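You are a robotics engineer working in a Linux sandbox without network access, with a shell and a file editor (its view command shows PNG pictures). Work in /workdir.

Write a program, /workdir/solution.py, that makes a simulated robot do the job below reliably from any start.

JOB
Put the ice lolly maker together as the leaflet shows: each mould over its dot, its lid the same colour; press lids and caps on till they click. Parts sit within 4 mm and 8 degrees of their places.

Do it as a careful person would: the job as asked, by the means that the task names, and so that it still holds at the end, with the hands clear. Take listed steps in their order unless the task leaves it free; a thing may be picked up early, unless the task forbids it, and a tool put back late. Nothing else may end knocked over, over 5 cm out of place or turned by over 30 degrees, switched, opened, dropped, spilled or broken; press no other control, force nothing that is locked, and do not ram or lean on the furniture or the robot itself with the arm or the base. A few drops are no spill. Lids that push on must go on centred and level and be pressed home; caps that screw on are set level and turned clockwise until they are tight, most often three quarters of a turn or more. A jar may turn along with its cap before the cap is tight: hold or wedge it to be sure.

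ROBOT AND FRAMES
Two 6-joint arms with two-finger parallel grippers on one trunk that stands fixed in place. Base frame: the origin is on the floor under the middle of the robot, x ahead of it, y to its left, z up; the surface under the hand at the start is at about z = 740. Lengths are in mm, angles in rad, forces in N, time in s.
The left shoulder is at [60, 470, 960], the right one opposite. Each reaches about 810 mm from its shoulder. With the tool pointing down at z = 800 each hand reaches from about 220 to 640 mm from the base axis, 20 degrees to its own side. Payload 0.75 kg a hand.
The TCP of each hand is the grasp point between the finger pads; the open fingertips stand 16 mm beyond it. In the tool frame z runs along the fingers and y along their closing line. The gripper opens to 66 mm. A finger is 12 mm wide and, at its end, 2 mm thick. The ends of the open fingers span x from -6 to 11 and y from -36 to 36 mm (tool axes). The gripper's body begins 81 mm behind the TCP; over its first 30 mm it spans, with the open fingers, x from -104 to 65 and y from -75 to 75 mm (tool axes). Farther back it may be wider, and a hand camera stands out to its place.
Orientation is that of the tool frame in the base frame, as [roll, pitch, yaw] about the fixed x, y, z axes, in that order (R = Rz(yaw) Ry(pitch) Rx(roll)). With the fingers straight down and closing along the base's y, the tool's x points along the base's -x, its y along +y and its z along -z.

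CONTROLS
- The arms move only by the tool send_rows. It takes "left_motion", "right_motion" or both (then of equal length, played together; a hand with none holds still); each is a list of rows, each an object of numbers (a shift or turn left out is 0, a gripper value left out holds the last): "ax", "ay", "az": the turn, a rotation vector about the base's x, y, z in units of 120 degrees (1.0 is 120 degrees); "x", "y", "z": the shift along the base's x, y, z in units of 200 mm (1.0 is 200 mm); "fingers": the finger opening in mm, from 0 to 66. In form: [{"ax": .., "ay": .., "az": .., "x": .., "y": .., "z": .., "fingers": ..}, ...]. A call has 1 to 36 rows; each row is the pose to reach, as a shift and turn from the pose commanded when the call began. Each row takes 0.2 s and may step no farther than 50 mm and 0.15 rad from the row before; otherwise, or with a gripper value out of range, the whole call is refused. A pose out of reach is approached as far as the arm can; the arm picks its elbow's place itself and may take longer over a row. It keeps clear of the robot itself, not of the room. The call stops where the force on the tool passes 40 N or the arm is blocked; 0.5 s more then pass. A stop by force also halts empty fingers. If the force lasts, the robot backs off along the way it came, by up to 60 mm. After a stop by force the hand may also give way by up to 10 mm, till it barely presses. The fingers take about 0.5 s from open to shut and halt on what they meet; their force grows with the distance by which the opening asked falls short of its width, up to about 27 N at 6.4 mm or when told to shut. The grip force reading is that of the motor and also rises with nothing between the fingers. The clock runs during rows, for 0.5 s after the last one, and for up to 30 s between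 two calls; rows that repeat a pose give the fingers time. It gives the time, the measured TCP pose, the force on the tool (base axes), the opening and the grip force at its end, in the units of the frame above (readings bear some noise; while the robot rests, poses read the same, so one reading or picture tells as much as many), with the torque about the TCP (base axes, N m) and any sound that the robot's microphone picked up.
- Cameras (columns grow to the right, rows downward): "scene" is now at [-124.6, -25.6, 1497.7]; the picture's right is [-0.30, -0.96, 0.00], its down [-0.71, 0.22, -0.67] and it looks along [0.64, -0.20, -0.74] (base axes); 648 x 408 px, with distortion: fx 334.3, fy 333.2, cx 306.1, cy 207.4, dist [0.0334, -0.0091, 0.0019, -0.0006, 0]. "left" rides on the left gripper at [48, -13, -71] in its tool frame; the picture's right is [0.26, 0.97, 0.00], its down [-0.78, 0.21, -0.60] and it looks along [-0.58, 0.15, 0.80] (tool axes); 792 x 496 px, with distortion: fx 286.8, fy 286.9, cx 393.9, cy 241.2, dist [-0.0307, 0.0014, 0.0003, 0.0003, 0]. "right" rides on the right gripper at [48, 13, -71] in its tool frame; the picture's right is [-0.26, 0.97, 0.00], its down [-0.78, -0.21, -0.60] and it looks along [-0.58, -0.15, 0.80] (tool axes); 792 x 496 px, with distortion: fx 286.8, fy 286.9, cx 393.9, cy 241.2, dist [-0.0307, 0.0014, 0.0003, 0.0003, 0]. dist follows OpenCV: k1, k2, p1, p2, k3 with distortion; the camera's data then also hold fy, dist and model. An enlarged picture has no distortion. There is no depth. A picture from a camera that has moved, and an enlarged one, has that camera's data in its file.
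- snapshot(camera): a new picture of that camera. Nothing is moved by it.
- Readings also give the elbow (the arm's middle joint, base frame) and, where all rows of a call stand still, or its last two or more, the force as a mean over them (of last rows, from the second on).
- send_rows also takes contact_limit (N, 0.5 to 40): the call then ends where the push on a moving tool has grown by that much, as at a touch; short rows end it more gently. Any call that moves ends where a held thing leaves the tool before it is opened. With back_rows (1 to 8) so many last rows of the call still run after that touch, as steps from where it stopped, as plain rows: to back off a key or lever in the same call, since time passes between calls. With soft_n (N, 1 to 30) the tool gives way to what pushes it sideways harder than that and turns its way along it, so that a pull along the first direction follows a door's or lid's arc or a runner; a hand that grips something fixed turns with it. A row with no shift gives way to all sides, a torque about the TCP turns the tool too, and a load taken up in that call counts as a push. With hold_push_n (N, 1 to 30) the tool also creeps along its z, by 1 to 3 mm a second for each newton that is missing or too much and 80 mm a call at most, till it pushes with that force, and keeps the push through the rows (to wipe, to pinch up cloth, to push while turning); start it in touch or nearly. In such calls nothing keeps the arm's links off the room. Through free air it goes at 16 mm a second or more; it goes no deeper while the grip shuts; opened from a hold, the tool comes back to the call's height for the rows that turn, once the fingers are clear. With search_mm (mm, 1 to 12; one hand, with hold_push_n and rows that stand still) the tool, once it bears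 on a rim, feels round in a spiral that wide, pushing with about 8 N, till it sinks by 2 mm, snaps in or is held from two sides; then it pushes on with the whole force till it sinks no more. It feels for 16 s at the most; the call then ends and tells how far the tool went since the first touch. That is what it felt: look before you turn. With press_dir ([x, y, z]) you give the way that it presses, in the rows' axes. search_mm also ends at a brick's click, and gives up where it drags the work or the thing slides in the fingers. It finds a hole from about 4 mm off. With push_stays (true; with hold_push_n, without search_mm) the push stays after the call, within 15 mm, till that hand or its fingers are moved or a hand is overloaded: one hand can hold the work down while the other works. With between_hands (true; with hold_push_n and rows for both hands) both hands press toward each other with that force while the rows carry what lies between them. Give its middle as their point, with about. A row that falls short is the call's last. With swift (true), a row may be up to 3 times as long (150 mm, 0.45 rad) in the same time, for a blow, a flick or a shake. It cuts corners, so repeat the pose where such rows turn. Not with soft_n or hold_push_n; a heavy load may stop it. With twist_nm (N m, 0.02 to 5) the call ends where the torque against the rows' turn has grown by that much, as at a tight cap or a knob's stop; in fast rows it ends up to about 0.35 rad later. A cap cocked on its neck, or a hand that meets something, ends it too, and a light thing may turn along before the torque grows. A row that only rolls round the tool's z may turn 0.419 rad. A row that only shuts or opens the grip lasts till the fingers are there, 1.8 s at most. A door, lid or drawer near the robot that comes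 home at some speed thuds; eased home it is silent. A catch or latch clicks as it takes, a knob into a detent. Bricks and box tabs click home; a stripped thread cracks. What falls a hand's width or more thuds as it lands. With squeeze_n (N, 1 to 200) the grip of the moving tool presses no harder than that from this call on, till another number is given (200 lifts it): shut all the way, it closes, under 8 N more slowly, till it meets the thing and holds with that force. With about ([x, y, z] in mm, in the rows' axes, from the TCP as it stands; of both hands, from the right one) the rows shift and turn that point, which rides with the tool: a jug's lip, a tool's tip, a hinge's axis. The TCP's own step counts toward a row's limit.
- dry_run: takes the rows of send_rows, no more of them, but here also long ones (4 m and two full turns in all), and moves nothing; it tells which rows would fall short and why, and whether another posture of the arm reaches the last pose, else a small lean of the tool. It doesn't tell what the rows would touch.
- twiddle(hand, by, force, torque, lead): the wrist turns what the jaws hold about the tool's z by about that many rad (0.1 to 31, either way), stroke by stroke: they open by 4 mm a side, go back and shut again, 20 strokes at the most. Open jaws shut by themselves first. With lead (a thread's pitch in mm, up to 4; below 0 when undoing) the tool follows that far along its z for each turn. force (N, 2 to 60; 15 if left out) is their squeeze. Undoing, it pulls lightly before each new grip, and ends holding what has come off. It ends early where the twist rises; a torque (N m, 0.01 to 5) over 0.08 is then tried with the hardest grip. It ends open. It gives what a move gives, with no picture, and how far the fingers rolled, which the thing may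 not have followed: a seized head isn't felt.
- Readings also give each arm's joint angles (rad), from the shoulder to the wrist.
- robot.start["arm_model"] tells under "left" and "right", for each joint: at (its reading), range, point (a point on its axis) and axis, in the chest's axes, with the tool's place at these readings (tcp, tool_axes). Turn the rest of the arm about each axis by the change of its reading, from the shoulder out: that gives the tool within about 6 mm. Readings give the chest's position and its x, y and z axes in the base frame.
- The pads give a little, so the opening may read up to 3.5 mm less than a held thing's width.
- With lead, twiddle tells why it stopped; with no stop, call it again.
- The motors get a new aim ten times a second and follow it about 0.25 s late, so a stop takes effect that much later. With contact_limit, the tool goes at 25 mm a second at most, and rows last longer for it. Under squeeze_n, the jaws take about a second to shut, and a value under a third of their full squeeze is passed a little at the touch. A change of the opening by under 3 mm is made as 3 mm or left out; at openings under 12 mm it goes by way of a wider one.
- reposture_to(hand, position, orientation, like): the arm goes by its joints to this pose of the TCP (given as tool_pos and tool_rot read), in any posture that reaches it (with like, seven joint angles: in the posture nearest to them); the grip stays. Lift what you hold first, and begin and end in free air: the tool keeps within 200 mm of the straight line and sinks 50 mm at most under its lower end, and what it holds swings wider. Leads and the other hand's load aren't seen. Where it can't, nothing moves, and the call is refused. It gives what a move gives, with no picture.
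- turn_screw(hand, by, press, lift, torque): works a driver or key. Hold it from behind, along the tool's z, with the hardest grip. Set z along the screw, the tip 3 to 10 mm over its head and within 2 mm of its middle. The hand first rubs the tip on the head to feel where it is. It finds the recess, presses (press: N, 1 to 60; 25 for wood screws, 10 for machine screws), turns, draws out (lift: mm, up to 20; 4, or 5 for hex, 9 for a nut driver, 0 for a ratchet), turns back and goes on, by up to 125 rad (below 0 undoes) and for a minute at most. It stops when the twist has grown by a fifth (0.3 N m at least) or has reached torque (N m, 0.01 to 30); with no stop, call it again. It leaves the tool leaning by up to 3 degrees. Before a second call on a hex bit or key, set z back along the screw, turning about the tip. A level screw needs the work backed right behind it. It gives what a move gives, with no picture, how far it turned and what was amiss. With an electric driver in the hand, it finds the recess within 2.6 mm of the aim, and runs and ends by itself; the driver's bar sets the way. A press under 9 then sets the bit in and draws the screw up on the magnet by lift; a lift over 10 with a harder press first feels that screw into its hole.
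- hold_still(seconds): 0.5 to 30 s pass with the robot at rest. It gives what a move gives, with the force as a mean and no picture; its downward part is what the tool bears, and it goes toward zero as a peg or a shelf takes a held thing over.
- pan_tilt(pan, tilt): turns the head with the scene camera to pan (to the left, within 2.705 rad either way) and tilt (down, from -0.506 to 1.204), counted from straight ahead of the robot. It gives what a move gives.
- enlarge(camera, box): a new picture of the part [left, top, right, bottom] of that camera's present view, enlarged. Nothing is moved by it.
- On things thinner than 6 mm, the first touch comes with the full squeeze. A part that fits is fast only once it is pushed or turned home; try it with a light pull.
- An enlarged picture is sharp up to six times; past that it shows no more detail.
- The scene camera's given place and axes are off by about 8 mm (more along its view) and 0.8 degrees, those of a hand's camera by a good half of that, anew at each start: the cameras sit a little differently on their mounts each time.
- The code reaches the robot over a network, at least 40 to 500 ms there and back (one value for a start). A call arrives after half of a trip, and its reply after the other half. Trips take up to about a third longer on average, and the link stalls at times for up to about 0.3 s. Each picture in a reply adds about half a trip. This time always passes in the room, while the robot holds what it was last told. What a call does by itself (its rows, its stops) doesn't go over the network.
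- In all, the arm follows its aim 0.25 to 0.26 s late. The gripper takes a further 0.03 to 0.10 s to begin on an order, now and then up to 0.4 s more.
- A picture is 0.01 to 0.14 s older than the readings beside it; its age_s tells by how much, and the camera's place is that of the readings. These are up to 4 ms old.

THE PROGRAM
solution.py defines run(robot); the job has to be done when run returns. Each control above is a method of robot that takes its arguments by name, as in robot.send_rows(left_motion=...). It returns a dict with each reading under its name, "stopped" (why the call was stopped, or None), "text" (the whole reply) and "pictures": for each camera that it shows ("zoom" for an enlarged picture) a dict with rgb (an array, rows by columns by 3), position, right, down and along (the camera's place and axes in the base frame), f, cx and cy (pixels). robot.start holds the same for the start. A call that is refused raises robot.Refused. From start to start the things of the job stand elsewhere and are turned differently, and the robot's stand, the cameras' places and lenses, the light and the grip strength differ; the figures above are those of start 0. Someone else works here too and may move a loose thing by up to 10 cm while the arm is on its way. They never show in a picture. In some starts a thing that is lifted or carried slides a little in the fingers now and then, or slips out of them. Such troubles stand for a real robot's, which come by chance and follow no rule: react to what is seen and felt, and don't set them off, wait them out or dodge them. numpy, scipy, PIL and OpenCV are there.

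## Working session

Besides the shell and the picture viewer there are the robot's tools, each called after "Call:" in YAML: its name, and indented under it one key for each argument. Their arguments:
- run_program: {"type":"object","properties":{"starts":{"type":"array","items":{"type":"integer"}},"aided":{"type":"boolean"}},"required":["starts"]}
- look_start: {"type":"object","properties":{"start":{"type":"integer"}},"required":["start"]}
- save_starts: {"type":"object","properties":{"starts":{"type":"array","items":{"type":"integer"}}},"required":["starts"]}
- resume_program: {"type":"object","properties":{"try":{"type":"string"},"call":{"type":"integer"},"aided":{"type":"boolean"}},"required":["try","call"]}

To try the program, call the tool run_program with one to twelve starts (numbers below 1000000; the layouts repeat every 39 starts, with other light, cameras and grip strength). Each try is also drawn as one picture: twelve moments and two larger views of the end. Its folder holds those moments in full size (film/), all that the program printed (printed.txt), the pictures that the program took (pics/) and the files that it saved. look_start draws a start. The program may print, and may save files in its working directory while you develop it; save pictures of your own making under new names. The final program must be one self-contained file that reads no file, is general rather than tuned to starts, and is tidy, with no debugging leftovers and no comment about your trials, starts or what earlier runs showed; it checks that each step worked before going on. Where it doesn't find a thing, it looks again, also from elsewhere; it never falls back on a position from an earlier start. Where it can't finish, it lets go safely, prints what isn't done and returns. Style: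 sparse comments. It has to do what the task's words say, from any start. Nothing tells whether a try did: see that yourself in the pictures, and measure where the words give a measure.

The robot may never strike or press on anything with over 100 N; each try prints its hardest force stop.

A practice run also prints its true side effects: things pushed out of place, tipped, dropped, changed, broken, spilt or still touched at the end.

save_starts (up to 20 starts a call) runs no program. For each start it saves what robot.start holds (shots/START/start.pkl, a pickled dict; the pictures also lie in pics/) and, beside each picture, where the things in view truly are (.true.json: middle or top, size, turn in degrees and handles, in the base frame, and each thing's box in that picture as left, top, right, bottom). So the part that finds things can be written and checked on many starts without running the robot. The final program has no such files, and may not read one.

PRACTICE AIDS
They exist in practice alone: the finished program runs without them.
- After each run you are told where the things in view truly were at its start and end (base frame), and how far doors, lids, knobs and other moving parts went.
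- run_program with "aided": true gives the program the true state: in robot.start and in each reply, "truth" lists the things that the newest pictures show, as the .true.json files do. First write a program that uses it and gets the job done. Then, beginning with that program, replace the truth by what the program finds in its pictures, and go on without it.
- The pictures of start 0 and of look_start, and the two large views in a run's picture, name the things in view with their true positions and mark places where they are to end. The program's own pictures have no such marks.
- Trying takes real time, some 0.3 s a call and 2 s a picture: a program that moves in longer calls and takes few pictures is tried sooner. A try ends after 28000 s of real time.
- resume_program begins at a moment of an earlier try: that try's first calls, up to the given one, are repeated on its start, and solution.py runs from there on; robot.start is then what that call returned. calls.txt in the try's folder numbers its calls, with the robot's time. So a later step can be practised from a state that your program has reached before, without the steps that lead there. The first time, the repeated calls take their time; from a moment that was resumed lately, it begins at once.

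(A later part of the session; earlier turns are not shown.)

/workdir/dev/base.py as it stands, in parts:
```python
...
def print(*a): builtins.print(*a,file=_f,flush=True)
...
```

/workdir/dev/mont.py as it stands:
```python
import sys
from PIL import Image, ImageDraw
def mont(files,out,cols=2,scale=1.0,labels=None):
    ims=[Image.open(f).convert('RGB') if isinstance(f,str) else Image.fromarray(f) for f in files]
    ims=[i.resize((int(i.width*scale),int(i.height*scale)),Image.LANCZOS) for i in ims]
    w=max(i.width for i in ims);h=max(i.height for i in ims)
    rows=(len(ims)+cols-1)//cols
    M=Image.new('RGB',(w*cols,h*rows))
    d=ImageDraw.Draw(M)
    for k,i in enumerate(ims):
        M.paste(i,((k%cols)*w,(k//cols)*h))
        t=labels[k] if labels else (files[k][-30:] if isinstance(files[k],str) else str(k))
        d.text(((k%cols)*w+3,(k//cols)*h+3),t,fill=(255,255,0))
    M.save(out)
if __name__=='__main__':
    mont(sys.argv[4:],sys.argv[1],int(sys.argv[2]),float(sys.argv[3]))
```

Call:
run_program:
  starts: [78,79,82,93]
  aided: true

```text
start 78: the program ran to its end; ended at 652 s after 333 calls; force stops 0; side effects: none; picture: runs/024_start78/film.png
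truly, at the start (base frame, mm): lolly stand base middle [404.0, -16.0, 754.0], turned -84.0 degrees; mould plate middle [536.0, -11.0, 757.0], turned -85.0 degrees; stand post middle [445.0, -245.0, 793.0], turned -97.0 degrees; stand post middle [495.0, -251.0, 793.0], turned -97.0 degrees; red lolly mould middle [439.0, 203.0, 784.0], turned -131.0 degrees; lolly stick middle [439.0, -289.0, 795.0], turned -97.0 degrees; yellow lolly mould middle [298.0, 44.0, 784.0], turned 167.0 degrees; lolly stick middle [434.0, -334.0, 795.0], turned -97.0 degrees; green lolly mould middle [512.0, 207.0, 784.0], turned 94.0 degrees; lolly stick middle [489.0, -296.0, 795.0], turned -97.0 degrees; blue lolly mould middle [307.0, 220.0, 784.0], turned -66.0 degrees; lolly stick middle [483.0, -340.0, 795.0], turned -97.0 degrees; post cap middle [307.0, -62.0, 748.0], turned -80.0 degrees; post cap middle [258.0, 150.0, 748.0], turned -128.0 degrees; red mould lid middle [278.0, -342.0, 750.0], turned -144.0 degrees; yellow mould lid middle [595.0, -359.0, 750.0], turned 102.0 degrees
truly, at the end (base frame, mm): lolly stand base middle [403.0, -17.0, 754.0], turned -83.0 degrees; mould plate middle [403.0, -17.0, 827.0], turned -83.0 degrees; stand post middle [417.0, -131.0, 796.0], turned 107.0 degrees; stand post middle [390.0, 97.0, 796.0], turned 0.0 degrees; red lolly mould middle [439.0, 203.0, 784.0], turned -131.0 degrees; lolly stick middle [438.0, -291.0, 795.0], turned -96.0 degrees; yellow lolly mould middle [298.0, 44.0, 784.0], turned 167.0 degrees; lolly stick middle [433.0, -336.0, 795.0], turned -96.0 degrees; green lolly mould middle [512.0, 207.0, 784.0], turned 94.0 degrees; lolly stick middle [487.0, -297.0, 795.0], turned -96.0 degrees; blue lolly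 mould middle [307.0, 220.0, 784.0], turned -66.0 degrees; lolly stick middle [482.0, -342.0, 795.0], turned -96.0 degrees; post cap middle [389.0, 97.0, 840.0], turned -65.0 degrees; post cap middle [459.0, 29.0, 748.0], turned 77.0 degrees; red mould lid middle [278.0, -342.0, 750.0], turned -144.0 degrees; yellow mould lid middle [595.0, -359.0, 750.0], turned 102.0 degrees
Trouble: the post slipped out of the fingers.
Trouble: the blue lid slipped out of the fingers.
Trouble: the cap isn't seen where it should be.
Trouble: the cap slipped out of the fingers.
Trouble: no hand reaches the cap and its place.
Trouble: the cap isn't seen where it should be.
Trouble: the cap isn't seen where it should be.
Trouble: the cap isn't seen where it should be.
Trouble: the cap isn't seen where it should be.
Trouble: the cap isn't seen where it should be.
Trouble: the cap isn't seen where it should be.
Not done: cap on the plate, red mould on the plate, yellow mould on the plate, green mould on the plate, blue mould on the plate, red lid on the red mould, yellow lid on the yellow mould, green lid on the green mould, blue lid on the blue mould, stick on the red lid, stick on the yellow lid, stick on the green lid, stick on the blue lid

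start 79: the program ran to its end; ended at 1506 s after 805 calls; force stops 0; side effects: lo stick3 on the floor; picture: runs/024_start79/film.png
truly, at the start (base frame, mm): lolly stand base middle [418.0, -51.0, 754.0], turned -96.0 degrees; mould plate middle [539.0, -67.0, 757.0], turned -90.0 degrees; stand post middle [462.0, -248.0, 793.0], turned -79.0 degrees; stand post middle [511.0, -238.0, 793.0], turned -79.0 degrees; red lolly mould middle [289.0, 285.0, 784.0], turned 30.0 degrees; lolly stick middle [471.0, -292.0, 795.0], turned -79.0 degrees; yellow lolly mould middle [292.0, 42.0, 784.0], turned -34.0 degrees; lolly stick middle [479.0, -336.0, 795.0], turned -79.0 degrees; green lolly mould middle [521.0, 137.0, 784.0], turned 171.0 degrees; lolly stick middle [520.0, -282.0, 795.0], turned -79.0 degrees; blue lolly mould middle [425.0, 201.0, 784.0], turned 116.0 degrees; lolly stick middle [528.0, -326.0, 795.0], turned -79.0 degrees; post cap middle [512.0, 199.0, 748.0], turned 68.0 degrees; post cap middle [250.0, 140.0, 748.0], turned 90.0 degrees; red mould lid middle [283.0, -278.0, 750.0], turned 31.0 degrees; yellow mould lid middle [373.0, -343.0, 750.0], turned -134.0 degrees
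truly, at the end (base frame, mm): lolly stand base middle [418.0, -55.0, 754.0], turned -96.0 degrees; mould plate middle [419.0, -55.0, 827.0], turned -96.0 degrees; stand post middle [429.0, 59.0, 796.0], turned -16.0 degrees; stand post middle [407.0, -170.0, 796.0], turned 31.0 degrees; red lolly mould middle [426.0, 17.0, 805.0], turned -26.0 degrees; lolly stick middle [420.0, -32.0, 849.0], turned -30.0 degrees; yellow lolly mould middle [420.0, -32.0, 805.0], turned -50.0 degrees; lolly stick middle [416.0, -81.0, 849.0], turned -69.0 degrees; green lolly mould middle [416.0, -80.0, 805.0], turned 175.0 degrees; blue lolly mould middle [412.0, -126.0, 805.0], turned 69.0 degrees; lolly stick middle [426.0, 17.0, 849.0], turned -80.0 degrees; post cap middle [429.0, 59.0, 840.0], turned 139.0 degrees; post cap middle [407.0, -170.0, 840.0], turned -168.0 degrees; red mould lid middle [426.0, 17.0, 850.0], turned -44.0 degrees; yellow mould lid middle [420.0, -32.0, 850.0], turned -24.0 degrees; green mould lid middle [416.0, -80.0, 850.0], turned 178.0 degrees
Trouble: the post slipped out of the fingers.
Trouble: the fingers don't get round the post.
Trouble: the left hand was stopped on its way.
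Trouble: the blue mould slipped out of the fingers.
Trouble: the right hand was stopped on its way.
Trouble: the stick slipped out of the fingers.
Trouble: the stick isn't seen where it should be.
Trouble: the stick isn't seen where it should be.
Trouble: the stick isn't seen where it should be.
Trouble: the stick isn't seen where it should be.
Trouble: the stick isn't seen where it should be.
Trouble: the stick isn't seen where it should be.
Trouble: the stick isn't seen where it should be.
Not done: stick on the blue lid

start 82: the program ran to its end; ended at 1377 s after 841 calls; force stops 0; side effects: none; picture: runs/024_start82/film.png
truly, at the start (base frame, mm): lolly stand base middle [415.0, -69.0, 754.0], turned -91.0 degrees; mould plate middle [546.0, -123.0, 757.0], turned -93.0 degrees; stand post middle [401.0, -247.0, 793.0], turned -91.0 degrees; stand post middle [451.0, -248.0, 793.0], turned -91.0 degrees; red lolly mould middle [582.0, 129.0, 784.0], turned -113.0 degrees; lolly stick middle [400.0, -292.0, 795.0], turned -91.0 degrees; yellow lolly mould middle [458.0, 136.0, 784.0], turned -53.0 degrees; lolly stick middle [399.0, -337.0, 795.0], turned -91.0 degrees; green lolly mould middle [359.0, 298.0, 784.0], turned 94.0 degrees; lolly stick middle [450.0, -293.0, 795.0], turned -91.0 degrees; blue lolly mould middle [618.0, 221.0, 784.0], turned -7.0 degrees; lolly stick middle [449.0, -338.0, 795.0], turned -91.0 degrees; post cap middle [365.0, 182.0, 748.0], turned -122.0 degrees; post cap middle [329.0, -230.0, 748.0], turned 101.0 degrees; red mould lid middle [264.0, -317.0, 750.0], turned 59.0 degrees; yellow mould lid middle [311.0, -166.0, 750.0], turned -51.0 degrees
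truly, at the end (base frame, mm): lolly stand base middle [416.0, -68.0, 754.0], turned -91.0 degrees; mould plate middle [416.0, -68.0, 827.0], turned -91.0 degrees; stand post middle [414.0, -183.0, 796.0], turned -106.0 degrees; stand post middle [418.0, 47.0, 796.0], turned 10.0 degrees; red lolly mould middle [417.0, 5.0, 805.0], turned -132.0 degrees; lolly stick middle [415.0, -43.0, 849.0], turned -110.0 degrees; yellow lolly mould middle [415.0, -43.0, 805.0], turned -92.0 degrees; lolly stick middle [415.0, -92.0, 849.0], turned -116.0 degrees; green lolly mould middle [415.0, -92.0, 805.0], turned -27.0 degrees; lolly stick middle [414.0, -141.0, 849.0], turned 160.0 degrees; blue lolly mould middle [414.0, -141.0, 805.0], turned 153.0 degrees; lolly stick middle [417.0, 5.0, 849.0], turned -99.0 degrees; post cap middle [414.0, -183.0, 840.0], turned 178.0 degrees; post cap middle [418.0, 47.0, 840.0], turned -2.0 degrees; red mould lid middle [417.0, 5.0, 850.0], turned -41.0 degrees; yellow mould lid middle [415.0, -43.0, 850.0], turned -7.0 degrees
Trouble: the post slipped out of the fingers.
Trouble: the fingers don't get round the post.
Trouble: the cap slipped out of the fingers.
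Trouble: the cap isn't seen where it should be.
Trouble: the cap isn't seen where it should be.
Trouble: the blue mould slipped out of the fingers.
Trouble: the right hand was stopped on its way.
Trouble: the yellow lid isn't seen where it should be.
Trouble: the stick slipped out of the fingers.
The lolly maker is put together.

start 93: the program ran to its end; ended at 1663 s after 848 calls; force stops 0; side effects: none; picture: runs/024_start93/film.png
truly, at the start (base frame, mm): lolly stand base middle [428.0, -37.0, 754.0], turned -92.0 degrees; mould plate middle [534.0, -54.0, 757.0], turned -93.0 degrees; stand post middle [419.0, -246.0, 793.0], turned -79.0 degrees; stand post middle [468.0, -236.0, 793.0], turned -79.0 degrees; red lolly mould middle [297.0, 237.0, 784.0], turned 179.0 degrees; lolly stick middle [428.0, -290.0, 795.0], turned -79.0 degrees; yellow lolly mould middle [569.0, 160.0, 784.0], turned 83.0 degrees; lolly stick middle [436.0, -334.0, 795.0], turned -79.0 degrees; green lolly mould middle [302.0, 60.0, 784.0], turned -18.0 degrees; lolly stick middle [477.0, -281.0, 795.0], turned -79.0 degrees; blue lolly mould middle [520.0, 260.0, 784.0], turned 151.0 degrees; lolly stick middle [485.0, -325.0, 795.0], turned -79.0 degrees; post cap middle [435.0, 189.0, 748.0], turned 23.0 degrees; post cap middle [353.0, -285.0, 748.0], turned -99.0 degrees; red mould lid middle [611.0, -278.0, 750.0], turned -6.0 degrees; yellow mould lid middle [342.0, -348.0, 750.0], turned 159.0 degrees
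truly, at the end (base frame, mm): lolly stand base middle [427.0, -36.0, 754.0], turned -91.0 degrees; mould plate middle [428.0, -36.0, 827.0], turned -91.0 degrees; stand post middle [424.0, -151.0, 796.0], turned 35.0 degrees; stand post middle [430.0, 79.0, 796.0], turned -73.0 degrees; red lolly mould middle [429.0, 37.0, 805.0], turned 150.0 degrees; lolly stick middle [428.0, -12.0, 849.0], turned -90.0 degrees; yellow lolly mould middle [428.0, -12.0, 805.0], turned 65.0 degrees; lolly stick middle [427.0, -60.0, 849.0], turned -79.0 degrees; green lolly mould middle [427.0, -60.0, 805.0], turned -156.0 degrees; lolly stick middle [425.0, -108.0, 849.0], turned -38.0 degrees; blue lolly mould middle [425.0, -108.0, 805.0], turned 71.0 degrees; lolly stick middle [429.0, 38.0, 849.0], turned -9.0 degrees; post cap middle [430.0, 79.0, 840.0], turned 23.0 degrees; post cap middle [424.0, -151.0, 840.0], turned -18.0 degrees; red mould lid middle [429.0, 37.0, 850.0], turned 24.0 degrees; yellow mould lid middle [428.0, -12.0, 850.0], turned -100.0 degrees
Trouble: the post slipped out of the fingers.
Trouble: the green mould slipped out of the fingers.
Trouble: the cap slipped out of the fingers.
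Trouble: the cap isn't seen where it should be.
Trouble: the cap isn't seen where it should be.
Trouble: the cap isn't found.
Trouble: the cap isn't seen where it should be.
Trouble: the right hand was stopped on its way.
Trouble: the stick slipped out of the fingers.
The lolly maker is put together.
```

```bash
cd /workdir; for s in 78 79 82 93; do echo == $s; grep -E "DROP|find|TROUB|EXAM|!! stop|RELAY|L[0-9]+ .*cost ([5-9]|[1-9][0-9])" runs/024_start$s/log.txt | cut -c1-135 | sed 's/\[0\.[0-9. nan]*\]//' | head -42; done
```

```text
== 78
DROP post at [ 276. -223.  816.] 27
[33] TROUBLE the post slipped out of the fingers
  [40] find post[312, -144, 749]L91h62  cpu 2
  [42] find post[312, -143, 749]L90h63  cpu 0
[42] EXAMINE post[312, -143, 749]L90h63
[69] blue lid at [ 295. -112.] -> RELAY [275. -25.] L0 right cost 15.8 az-20 tilt3 0.0 cpu 4.0 real 143
DROP blue lid at [ 569. -192.  824.] 67
[83] TROUBLE the blue lid slipped out of the fingers
  [91] find blue lid[543, -232, 750]L180h-16  cpu 1
  [93] find blue lid[544, -232, 750]L180h179  cpu 0
[93] EXAMINE blue lid[544, -232, 750]L180h179
[178] TROUBLE the cap isn't seen where it should be
  [185] find cap[331, -6, 749]  cpu 5
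  [187] find cap[331, -6, 748]  cpu 0
[187] EXAMINE cap[331, -6, 748]
[187] cap at [258. 150.] -> RELAY [275. -50.] L0 left cost 5.1 az-170 tilt0 -0.0 cpu 3.0 real 320
DROP cap at [525. -11. 823.] 70
[202] TROUBLE the cap slipped out of the fingers
  [210] find cap MISSING  cpu 4
  [210] find cap MISSING  cpu 4
  [212] find cap MISSING [ nan  nan  nan  nan 0.    nan  nan 0.64 0.5  0.42 0.36 0.27 0.18] cpu 2
  [214] find cap MISSING [ nan 0.21 0.19 0.14 0.09  nan 0.44  nan  nan 0.6  0.58 0.25 0.28 0.31 0.19] cpu 1
  [216] find cap[765, -102, 748]L180h81 [ nan  nan 0.46  nan  nan  nan  nan  nan 0.5   nan 0.56  nan 0.21 0.69 0.34] cpu 1
[216] cap at [330.  -6.] -> plate [-115.    0.] L0 right cost 5.5 az50 tilt30 -0.0 cpu 9.2 real 391
[261] TROUBLE no hand reaches the cap and its place
  [268] find cap MISSING  cpu 4
  [268] find cap MISSING  cpu 4
  [270] find cap[561, -336, 751]L91h-29 [ nan 0.   0.   0.   0.    nan 0.77 0.   0.54  nan 0.    nan 0.13  nan] cpu 1
[273] TROUBLE the cap isn't seen where it should be
[286] TROUBLE the cap isn't seen where it should be
[293] cap at [ 556. -334.] -> plate [115.   0.] L0 right cost 7.4 az-29 tilt21 -0.0 cpu 4.4 real 520
[299] TROUBLE the cap isn't seen where it should be
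[306] cap at [ 556. -334.] -> plate [115.   0.] L0 right cost 9.9 az-29 tilt21 -0.0 cpu 4.5 real 542
[309] TROUBLE the cap isn't seen where it should be
[316] cap at [ 555. -334.] -> plate [115.   0.] L0 right cost 11.8 az-29 tilt21 -0.0 cpu 4.7 real 560
[322] TROUBLE the cap isn't seen where it should be
[329] cap at [ 555. -334.] -> RELAY [271. -43.] L90 right cost 13.9 az-29 tilt11 -0.0 cpu 4.8 real 583
[332] TROUBLE the cap isn't seen where it should be
== 79
DROP post at [306. -63. 814.] 24
[34] TROUBLE the post slipped out of the fingers
  [41] find post[361, 11, 749]L90h55  cpu 2
  [43] find post[360, 11, 749]L90h55  cpu 0
[43] EXAMINE post[360, 11, 749]L90h55
[100] post at [335. -25.] -> base [-115.    0.] L0 left cost 50.0 az55 tilt42 -0.0 cpu 3.5 real 196
[112] TROUBLE the fingers don't get round the post
[119] post at [334. -24.] -> base [-115.    0.] L0 left cost 52.2 az56 tilt42 -0.0 cpu 3.8 real 226
[185] cap at [257. 141.] -> plate [115.   0.] L0 left cost 5.0 az-160 tilt45 0.0 cpu 2.1 real 332
[198] TROUBLE the left hand was stopped on its way
DROP blue mould at [437. 186. 780.] 7
[293] TROUBLE the blue mould slipped out of the fingers
  [300] find blue mould[394, 219, 758]L83h141  cpu 1
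  [303] find blue mould[393, 219, 758]L85h140  cpu 0
[303] EXAMINE blue mould[393, 219, 758]L85h140
[443] TROUBLE the right hand was stopped on its way
DROP stick at [271. -93. 784.] 20
[605] TROUBLE the stick slipped out of the fingers
  [612] find stick MISSING  cpu 3
  [612] find stick MISSING  cpu 3
  [614] find stick MISSING [] cpu 1
  [616] find stick MISSING [ nan 0.5   nan 0.6  0.53] cpu 1
  [618] find stick MISSING  cpu 1
  [620] find stick[530, -163, 748]L89h179  cpu 1
[726] TROUBLE the stick isn't seen where it should be
[733] stick at [ 582. -164.] -> blue lid  L0 right cost 5.6 az179 tilt10 -0.0 cpu 4.5 real 1351
[739] TROUBLE the stick isn't seen where it should be
[746] stick at [ 583. -164.] -> blue lid  L0 right cost 7.8 az179 tilt10 -0.0 cpu 4.5 real 1377
[752] TROUBLE the stick isn't seen where it should be
[759] stick at [ 583. -164.] -> blue lid  L0 right cost 10.0 az179 tilt10 -0.0 cpu 4.6 real 1403
[765] TROUBLE the stick isn't seen where it should be
[772] stick at [ 582. -164.] -> blue lid  L0 right cost 12.2 az179 tilt10 -0.0 cpu 3.6 real 1430
[778] TROUBLE the stick isn't seen where it should be
[785] stick at [ 582. -164.] -> blue lid  L0 right cost 14.4 az179 tilt11 -0.0 cpu 3.7 real 1454
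[791] TROUBLE the stick isn't seen where it should be
[798] stick at [ 582. -164.] -> blue lid  L0 right cost 16.6 az179 tilt11 -0.0 cpu 3.9 real 1479
[804] TROUBLE the stick isn't seen where it should be
== 82
DROP post at [276. -81. 810.] 18
[33] TROUBLE the post slipped out of the fingers
  [40] find post[346, -73, 749]L86h6  cpu 2
  [42] find post[349, -72, 749]L88h6  cpu 0
[42] EXAMINE post[349, -72, 749]L88h6
[71] post at [305. -78.] -> base [115.   0.] L0 right cost 55.1 az6 tilt24 -0.0 cpu 3.8 real 143
[83] TROUBLE the fingers don't get round the post
[90] post at [298. -78.] -> RELAY [234. -60.] L90 right cost 4.6 az5 tilt8 -0.0 cpu 3.9 real 169
DROP cap at [568. -71. 846.] 71
[183] TROUBLE the cap slipped out of the fingers
  [191] find cap MISSING  cpu 3
  [191] find cap MISSING  cpu 3
  [193] find cap MISSING [ nan  nan  nan 0.23  nan  nan] cpu 0
  [195] find cap MISSING  cpu 0
  [197] find cap MISSING [ nan  nan  nan  nan  nan 0.35 0.36  nan  nan  nan  nan  nan  nan  nan 0.31] cpu 1
  [199] find cap MISSING [ nan  nan  nan 0.44 0.33 0.5   nan  nan 0.62 0.45  nan  nan  nan  nan 0.41] cpu 1
  [202] find cap[606, 344, 751]L90h137  cpu 1
[202] cap at [365. 181.] -> RELAY [300. -75.] L0 left cost 2.9 az20 tilt12 -0.0 cpu 7.1 real 345
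[270] cap at [613. 337.] -> plate [-115.    0.] L0 left cost 5.8 az137 tilt24 -0.0 cpu 4.4 real 438
[274] TROUBLE the cap isn't seen where it should be
  [281] find cap MISSING  cpu 3
  [281] find cap MISSING  cpu 3
  [283] find cap MISSING [nan nan nan nan 0.2 nan] cpu 0
  [285] find cap MISSING  cpu 0
  [287] find cap[526, -18, 751]L90h-109  cpu 1
[287] cap at [529. -10.] -> plate [-115.    0.] L0 right cost 46.6 az-109 tilt37 -0.0 cpu 4.2 real 475
[290] TROUBLE the cap isn't seen where it should be
  [297] find cap[491, -148, 751]L90h-160  cpu 3
  [300] find cap[488, -151, 751]L90h59  cpu 0
[300] EXAMINE cap[488, -151, 751]L90h59
[300] cap at [ 483. -159.] -> plate [-115.    0.] L0 right cost 49.5 az59 tilt12 -0.0 cpu 4.2 real 503
DROP blue mould at [548. 278. 789.] 8
[370] TROUBLE the blue mould slipped out of the fingers
  [377] find blue mould[480, 280, 758]L84h179  cpu 1
  [380] find blue mould[480, 281, 758]L84h179  cpu 0
[380] EXAMINE blue mould[480, 281, 758]L84h179
[380] blue mould at [523. 280.] -> plate [72.  0.] L0 left cost 5.0 az176 tilt34 -0.0 cpu 4.1 real 615
[523] TROUBLE the right hand was stopped on its way
[572] TROUBLE the yellow lid isn't seen where it should be
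  [579] find yellow lid[324, -72, 750]  cpu 3
  [581] find yellow lid[324, -72, 750]  cpu 0
[581] EXAMINE yellow lid[324, -72, 750]
== 93
DROP post at [306. -60. 814.] 31
[33] TROUBLE the post slipped out of the fingers
  [40] find post[331, 42, 749]L89h60  cpu 2
  [42] find post[330, 42, 748]L91h60  cpu 0
[42] EXAMINE post[330, 42, 748]L91h60
[102] green mould at [317.  65.] -> RELAY [310. 150.] L0 left cost 15.0 az-60 tilt0 0.0 cpu 4.3 real 212
DROP green mould at [423. 241. 802.] 35
[114] TROUBLE the green mould slipped out of the fingers
  [121] find green mould[383, 285, 758]L84h133  cpu 1
  [123] find green mould[383, 285, 758]L85h132  cpu 0
[123] EXAMINE green mould[383, 285, 758]L85h132
DROP cap at [341. 124. 833.] 62
[198] TROUBLE the cap slipped out of the fingers
  [206] find cap[540, 24, 749]  cpu 4
  [208] find cap MISSING  cpu 0
[208] EXAMINE cap MISSING
  [211] find cap MISSING [ nan 0.   0.    nan  nan 0.52  nan  nan  nan] cpu 1
  [213] find cap MISSING [ nan  nan 0.4  0.17  nan  nan  nan 0.5   nan 0.46 0.38  nan  nan  nan 0.38] cpu 1
  [215] find cap MISSING [ nan  nan  nan  nan 0.14 0.29  nan  nan 0.42  nan  nan 0.21  nan 0.28 0.48] cpu 1
  [217] find cap MISSING [ nan 0.54 0.5  0.42  nan  nan 0.54  nan  nan 0.67 0.47 0.29 0.43 0.23 0.25] cpu 2
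  [220] find cap[627, 350, 751]L90h132 [ nan 0.62 0.42 0.42  nan 0.71 0.4   nan 0.54 0.47 0.53  nan] cpu 0
[258] cap at [632. 343.] -> plate [-115.    0.] L0 left cost 5.3 az132 tilt30 -0.0 cpu 4.3 real 468
[262] TROUBLE the cap isn't seen where it should be
  [269] find cap[360, 167, 751]L91h3  cpu 4
  [271] find cap MISSING  cpu 0
[271] EXAMINE cap MISSING
  [274] find cap MISSING [ nan 0.43] cpu 0
  [276] find cap MISSING  cpu 0
  [278] find cap MISSING [ nan 0.25 0.25 0.33  nan  nan 0.5   nan 0.42 0.42 0.25 0.25 0.61 0.34 0.31] cpu 1
  [280] find cap MISSING [ nan  nan  nan  nan 0.21  nan  nan  nan  nan  nan  nan  nan  nan  nan] cpu 1
  [283] find cap[628, 349, 751]L89h128 [ nan 0.42 0.42 0.71  nan  nan 0.42 0.46 0.44 0.47] cpu 0
[283] cap at [633. 342.] -> plate [-115.    0.] L0 left cost 7.3 az128 tilt35 -0.0 cpu 4.2 real 520
[286] TROUBLE the cap isn't seen where it should be
  [293] find cap[540, 24, 749]  cpu 4
  [295] find cap MISSING  cpu 0
[295] EXAMINE cap MISSING
  [298] find cap MISSING  cpu 0
  [300] find cap MISSING  cpu 0
  [302] find cap MISSING [ nan 0.25  nan 0.33 0.38 0.54 0.5   nan  nan 0.46 0.28 0.32 0.28 0.52 0.44] cpu 1
  [304] find cap MISSING [nan nan nan nan nan nan nan nan nan nan nan nan nan nan nan] cpu 1
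  [307] find cap MISSING [ nan 0.5  0.5   nan 0.67  nan 0.32 0.42 0.47 0.5   nan] cpu 0
  [309] find cap MISSING [ nan 0.25 0.54  nan 0.44  nan 0.31] cpu 0
```

```bash
cd /workdir; grep -c "stopped on its way" runs/0{13,15,17,20,21}*/log.txt | grep -v ":0"; for s in 79 82 93; do echo == $s; grep -B5 -A3 "stopped on its way" runs/024_start$s/log.txt | cut -c1-170; done; cat dev/common.py | head -40
```

```text
== 79
  [188] look left cap=0.83/d3.2 | 
  [190] look left cap=0.86/d0.9 | 
  [190] settle 0 [-2.5  0.4  6.5] 0.5deg
  [193] settle 3 [0.1 0.9 0.1] 0.5deg
  [194] look left cap=0.95/d0.3 | 
[198] TROUBLE the left hand was stopped on its way
  [206] look head stick=0.81/d0.1 stick=0.84/d0.1 stick=0.84/d0.1 stick=0.87/d0.1 | 
  [208] look left plate=0.99/d2.0 base=-X/d2.1 | sst:0.5
  [208] HELD cap True (0.73,) [0.91] d1.6 4.3deg lean 5.5
--
  [436] look right red lid=0.98/d1.0 | 
  [436] settle 0 [ 1.1 -2.   5.2] 0.1deg
  [438] settle 2 [-0.4  0.1  0.8] 0.7deg
  [439] look right red lid=0.97/d0.6 | 
  [443] !! None None ['right hand out of reach, approached as far as the arm can: row 17 (row 17: joint 4, 6 at its end (1 is at the shoulder); short by 13.0 mm and 0.017
[443] TROUBLE the right hand was stopped on its way
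  [451] look head stick=0.72/d0.1 stick=0.88/d0.1 stick=0.80/d0.1 stick=0.75/d0.1 | 
  [453] look right red mould=0.92/d0.7 plate=0.84/d0.6 base=0.85/d0.6 | 
  [453] look held red lid True (0.73,) [1.] d0.7 1.6deg lean 0.6
== 82
  [515] look right red lid=1.00/d1.8 | 
  [517] settle 2 [-1.8  0.6  7.5] 0.3deg
  [518] settle 1 [ 0.2  0.5 -0.2] 0.1deg
  [519] look right red lid=0.97/d0.5 | 
  [523] !! None None ['right hand out of reach, approached as far as the arm can: row 18 (row 18: joint 4 at its end (1 is at the shoulder); short by 3.0 mm and 0.035 rad
[523] TROUBLE the right hand was stopped on its way
  [531] look head stick=0.66/d0.1 stick=0.93/d0.1 stick=0.76/d0.1 stick=0.81/d0.1 | 
  [533] look right red mould=0.97/d0.8 plate=0.82/d0.9 base=0.91/d1.0 | 
  [533] look held red lid True (0.73,) [0.94] d0.4 0.5deg lean 1.1
== 93
  [526] look right red lid=1.00/d0.4 | 
  [526] settle 0 [-0.5 -0.6  2.7] 0.3deg
  [530] settle 4 [-0.5  0.9 -1.7] 0.5deg
  [531] look right red lid=0.99/d0.4 | 
  [535] !! None None ['right hand out of reach, approached as far as the arm can: row 8 (row 8: joint 4, 6 at its end (1 is at the shoulder); short by 10.0 mm and 0.07 ra
[535] TROUBLE the right hand was stopped on its way
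  [543] look head stick=0.82/d0.1 stick=0.93/d0.1 stick=0.67/d0.1 stick=0.82/d0.1 | 
  [545] look right red mould=0.97/d0.8 plate=0.96/d0.7 base=0.98/d0.7 | 
  [545] HELD red lid False (0.73,) [0.78] d0.0 0.0deg lean 1.5
import sys,glob,json,pickle,os
import numpy as np, cv2
np.set_printoptions(precision=2,suppress=True,linewidth=200)
from mont import mont
def source(names=None):
    return '\n\n'.join(open(f).read() for f in sorted(glob.glob('/workdir/src/*.py')) if names is None or os.path.basename(f)[0] in names)
def loadpic(f):
    p=json.load(open(f[:-4]+'.json'));p['rgb']=cv2.imread(f)[...,::-1].copy();return p
def overlay(v,pts,k=2,cols=None,gain=1.3):
    im=cv2.resize(np.clip(v.image*gain,0,255).astype(np.uint8),None,fx=k,fy=k,interpolation=cv2.INTER_CUBIC)
    for j,X in enumerate(pts):
        for u in v.project(X): cv2.circle(im,tuple(((u+.5)*k-.5).round().astype(int).clip(-9999,9999)),1,(cols or [(255,0,255)]*99)[j],-1)
    return im
def calls(run):
    f=open(run+'/calls.pkl','rb');out=[]
    while True:
        try: out.append(pickle.load(f))
        except EOFError: return out
class Replay:
    """Gives back a run's recorded replies."""
    class Refused(Exception): pass
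    def __init__(s,run,skip=0):
        s.run=run;s.C=calls(run);s.n=0;s.files=sorted(glob.glob(run+'/pics/*.png'),key=lambda f:int(os.path.basename(f).split('_')[0]));s.k=3
        s.start=s.C[0][3]
        for c,p in s.start['pictures'].items(): p['rgb']=cv2.imread(glob.glob(f'{run}/pics/000_{c}.png')[0])[...,::-1].copy()
        s.last=s.start
    def __getattr__(s,name):
        def call(**k):
            s.n+=1
            if s.n>=len(s.C): raise KeyboardInterrupt('end of record')
            n,nm,kk,r=s.C[s.n]
            if nm!=name: raise KeyboardInterrupt(f'diverged at {n}: {nm} vs {name}')
            for c,p in (r.get('pictures') or {}).items():
                f=s.files[s.k];s.k+=1;assert c in f,(c,f);r=dict(r,pictures={c:dict(p,rgb=cv2.imread(f)[...,::-1].copy())});s.file=f
            s.last=r;return r
        return call
```

```bash
cd /workdir; grep -hE "find (cap|stick|[a-z]+ lid)\[" runs/024*/log.txt runs/023*/log.txt | sed 's/ nan//g; s/cpu.*//' | python3 -c "
import sys,re
for l in sys.stdin:
    m=re.match(r'(.*?\]\S*(?: \S+\[.*?\]\S*)?) \[([^\]]*)\] *$',l.rstrip())
    a,b=l.rsplit('[',1);v=sorted((float(x) for x in b.replace(']','').replace('nan','').split()),reverse=True);print(a.strip(),v[:3])
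"; for s in 82 93; do sed -n '/DROP stick/,$p' runs/024_start$s/log.txt | grep -E "DROP|find|search|EXAM|\] stick|TROUB" | cut -c1-130 | head -8; done;  sed -n '/^  \[309\] find/,$p' runs/024_start93/log.txt | grep -E "DROP|find|EXAM|\] cap|TROUB" | cut -c1-130 | head -12
```

```text
[91] find blue lid[543, -232, 750]L180h-16 [0.92, 0.84, 0.76]
[93] find blue lid[544, -232, 750]L180h179 [1.0, 0.54, 0.31]
[185] find cap[331, -6, 749] [0.91, 0.69, 0.65]
[187] find cap[331, -6, 748] [0.88, 0.71, 0.57]
[216] find cap[765, -102, 748]L180h81 [0.69, 0.56, 0.5]
[270] find cap[561, -336, 751]L91h-29 [0.77, 0.54, 0.13]
[620] find stick[530, -163, 748]L89h179 [0.73, 0.57, 0.45]
[202] find cap[606, 344, 751]L90h137 [0.75, 0.54, 0.51]
[287] find cap[526, -18, 751]L90h-109 [0.71, 0.63, 0.54]
[297] find cap[491, -148, 751]L90h-160 [0.76, 0.48, 0.46]
[300] find cap[488, -151, 751]L90h59 [0.84, 0.56, 0.39]
[579] find yellow lid[324, -72, 750] [0.98, 0.7, 0.58]
[581] find yellow lid[324, -72, 750] [0.96, 0.27, 0.26]
[712] find stick[289, -245, 748]L90h-24 [0.98, 0.59, 0.57]
[206] find cap[540, 24, 749] [0.65, 0.64, 0.56]
[220] find cap[627, 350, 751]L90h132 [0.71, 0.62, 0.54]
[269] find cap[360, 167, 751]L91h3 [0.7, 0.53, 0.5]
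[283] find cap[628, 349, 751]L89h128 [0.71, 0.47, 0.46]
[293] find cap[540, 24, 749] [0.63, 0.57, 0.47]
[331] find cap[628, 349, 751]L90h130 [0.75, 0.58, 0.54]
[341] find cap[360, 167, 751]L91h-3 [0.68, 0.57, 0.47]
[343] find cap[359, 168, 751]L88h87 [0.67, 0.44, 0.36]
[724] find stick[336, -278, 748]L89h-15 [0.95, 0.48, 0.42]
[186] find cap[365, 80, 749] [0.88, 0.69, 0.57]
[188] find cap[365, 81, 748] [0.89, 0.73, 0.54]
[459] find red lid[420, -275, 750] [0.98, 0.6, 0.58]
[461] find red lid[420, -275, 750] [0.94, 0.28, 0.23]
[496] find red lid[304, -30, 750] [0.98, 0.61, 0.57]
[498] find red lid[304, -30, 750] [0.94, 0.3, 0.28]
[219] find cap[327, -68, 748] [0.89, 0.73, 0.7]
[221] find cap[327, -68, 749] [0.94, 0.75, 0.48]
DROP stick at [ 273. -213.  781.] 15
[703] TROUBLE the stick slipped out of the fingers
  [710] find stick MISSING [0.46 0.52 0.44 0.38 0.4 ] cpu 4
  [710] search stick MISSING
  [710] find stick MISSING [0.46 0.52 0.44 0.38 0.4 ] cpu 4
  [710] search stick MISSING
  [712] find stick[289, -245, 748]L90h-24 [0.98  nan  nan 0.59 0.57] cpu 1
  [712] search stick[289, -245, 748]L90h-24
DROP stick at [ 315. -272.  788.] 25
[715] TROUBLE the stick slipped out of the fingers
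  [722] find stick MISSING [0.54 0.41 0.44 0.38 0.29] cpu 5
  [722] search stick MISSING
  [722] find stick MISSING [0.54 0.41 0.44 0.38 0.29] cpu 5
  [722] search stick MISSING
  [724] find stick[336, -278, 748]L89h-15 [0.95 0.42 0.48 0.41 0.41] cpu 1
  [724] search stick[336, -278, 748]L89h-15
  [309] find cap MISSING [ nan 0.25 0.54  nan 0.44  nan 0.31] cpu 0
  [311] find cap MISSING [0.33 0.38 0.33 0.29 0.   0.54 0.43 0.38 0.5  0.27 0.58 0.66 0.56 0.19 0.42] cpu 1
  [313] find cap MISSING [0.5  0.2  0.45 0.42 0.47 0.5  0.24 0.46  nan  nan 0.34 0.64 0.32 0.29 0.52] cpu 2
[313] TROUBLE the cap isn't found
  [320] find cap MISSING [0.41 0.32 0.14 0.21 0.23 0.5  0.43 0.48 0.66 0.43 0.2  0.41 0.33 0.2  0.23] cpu 4
  [320] find cap MISSING [0.41 0.32 0.14 0.21 0.23 0.5  0.43 0.48 0.66 0.43 0.2  0.41 0.33 0.2  0.23] cpu 3
  [322] find cap MISSING [ nan 0.29] cpu 0
  [324] find cap MISSING [0.36 0.17 0.46 0.21 0.29 0.42 0.25 0.33] cpu 0
  [326] find cap MISSING [ nan 0.33 0.38 0.12  nan 0.5   nan  nan 0.56  nan 0.22 0.25 0.61 0.25 0.28] cpu 1
  [328] find cap MISSING [ nan  nan  nan  nan 0.35  nan  nan  nan  nan  nan  nan  nan 0.67  nan] cpu 1
  [331] find cap[628, 349, 751]L90h130 [ nan 0.54 0.42 0.46  nan 0.75  nan 0.32 0.58 0.44  nan 0.42] cpu 0
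[331] cap at [634. 342.] -> plate [-115.    0.] L0 left cost 9.6 az130 tilt36 -0.0 cpu 4.6 real 627
```

```bash
cd /workdir; python3 -c "
import cv2,numpy as np
a=cv2.imread('runs/024_start93/ov/0293f.jpg');print(a.shape)
b=cv2.imread('runs/024_start93/ov/0343f.jpg');c=cv2.imread('runs/024_start93/ov/0295f.jpg')
s=1500/a.shape[1];a=cv2.resize(a,None,fx=s,fy=s,interpolation=cv2.INTER_AREA)
cv2.imwrite('v/a.png',np.vstack([a[:,:1500],np.hstack([cv2.resize(x,(750,470),interpolation=cv2.INTER_AREA) for x in (c,b)])]))"
```

```text
(792, 1835, 3)
```

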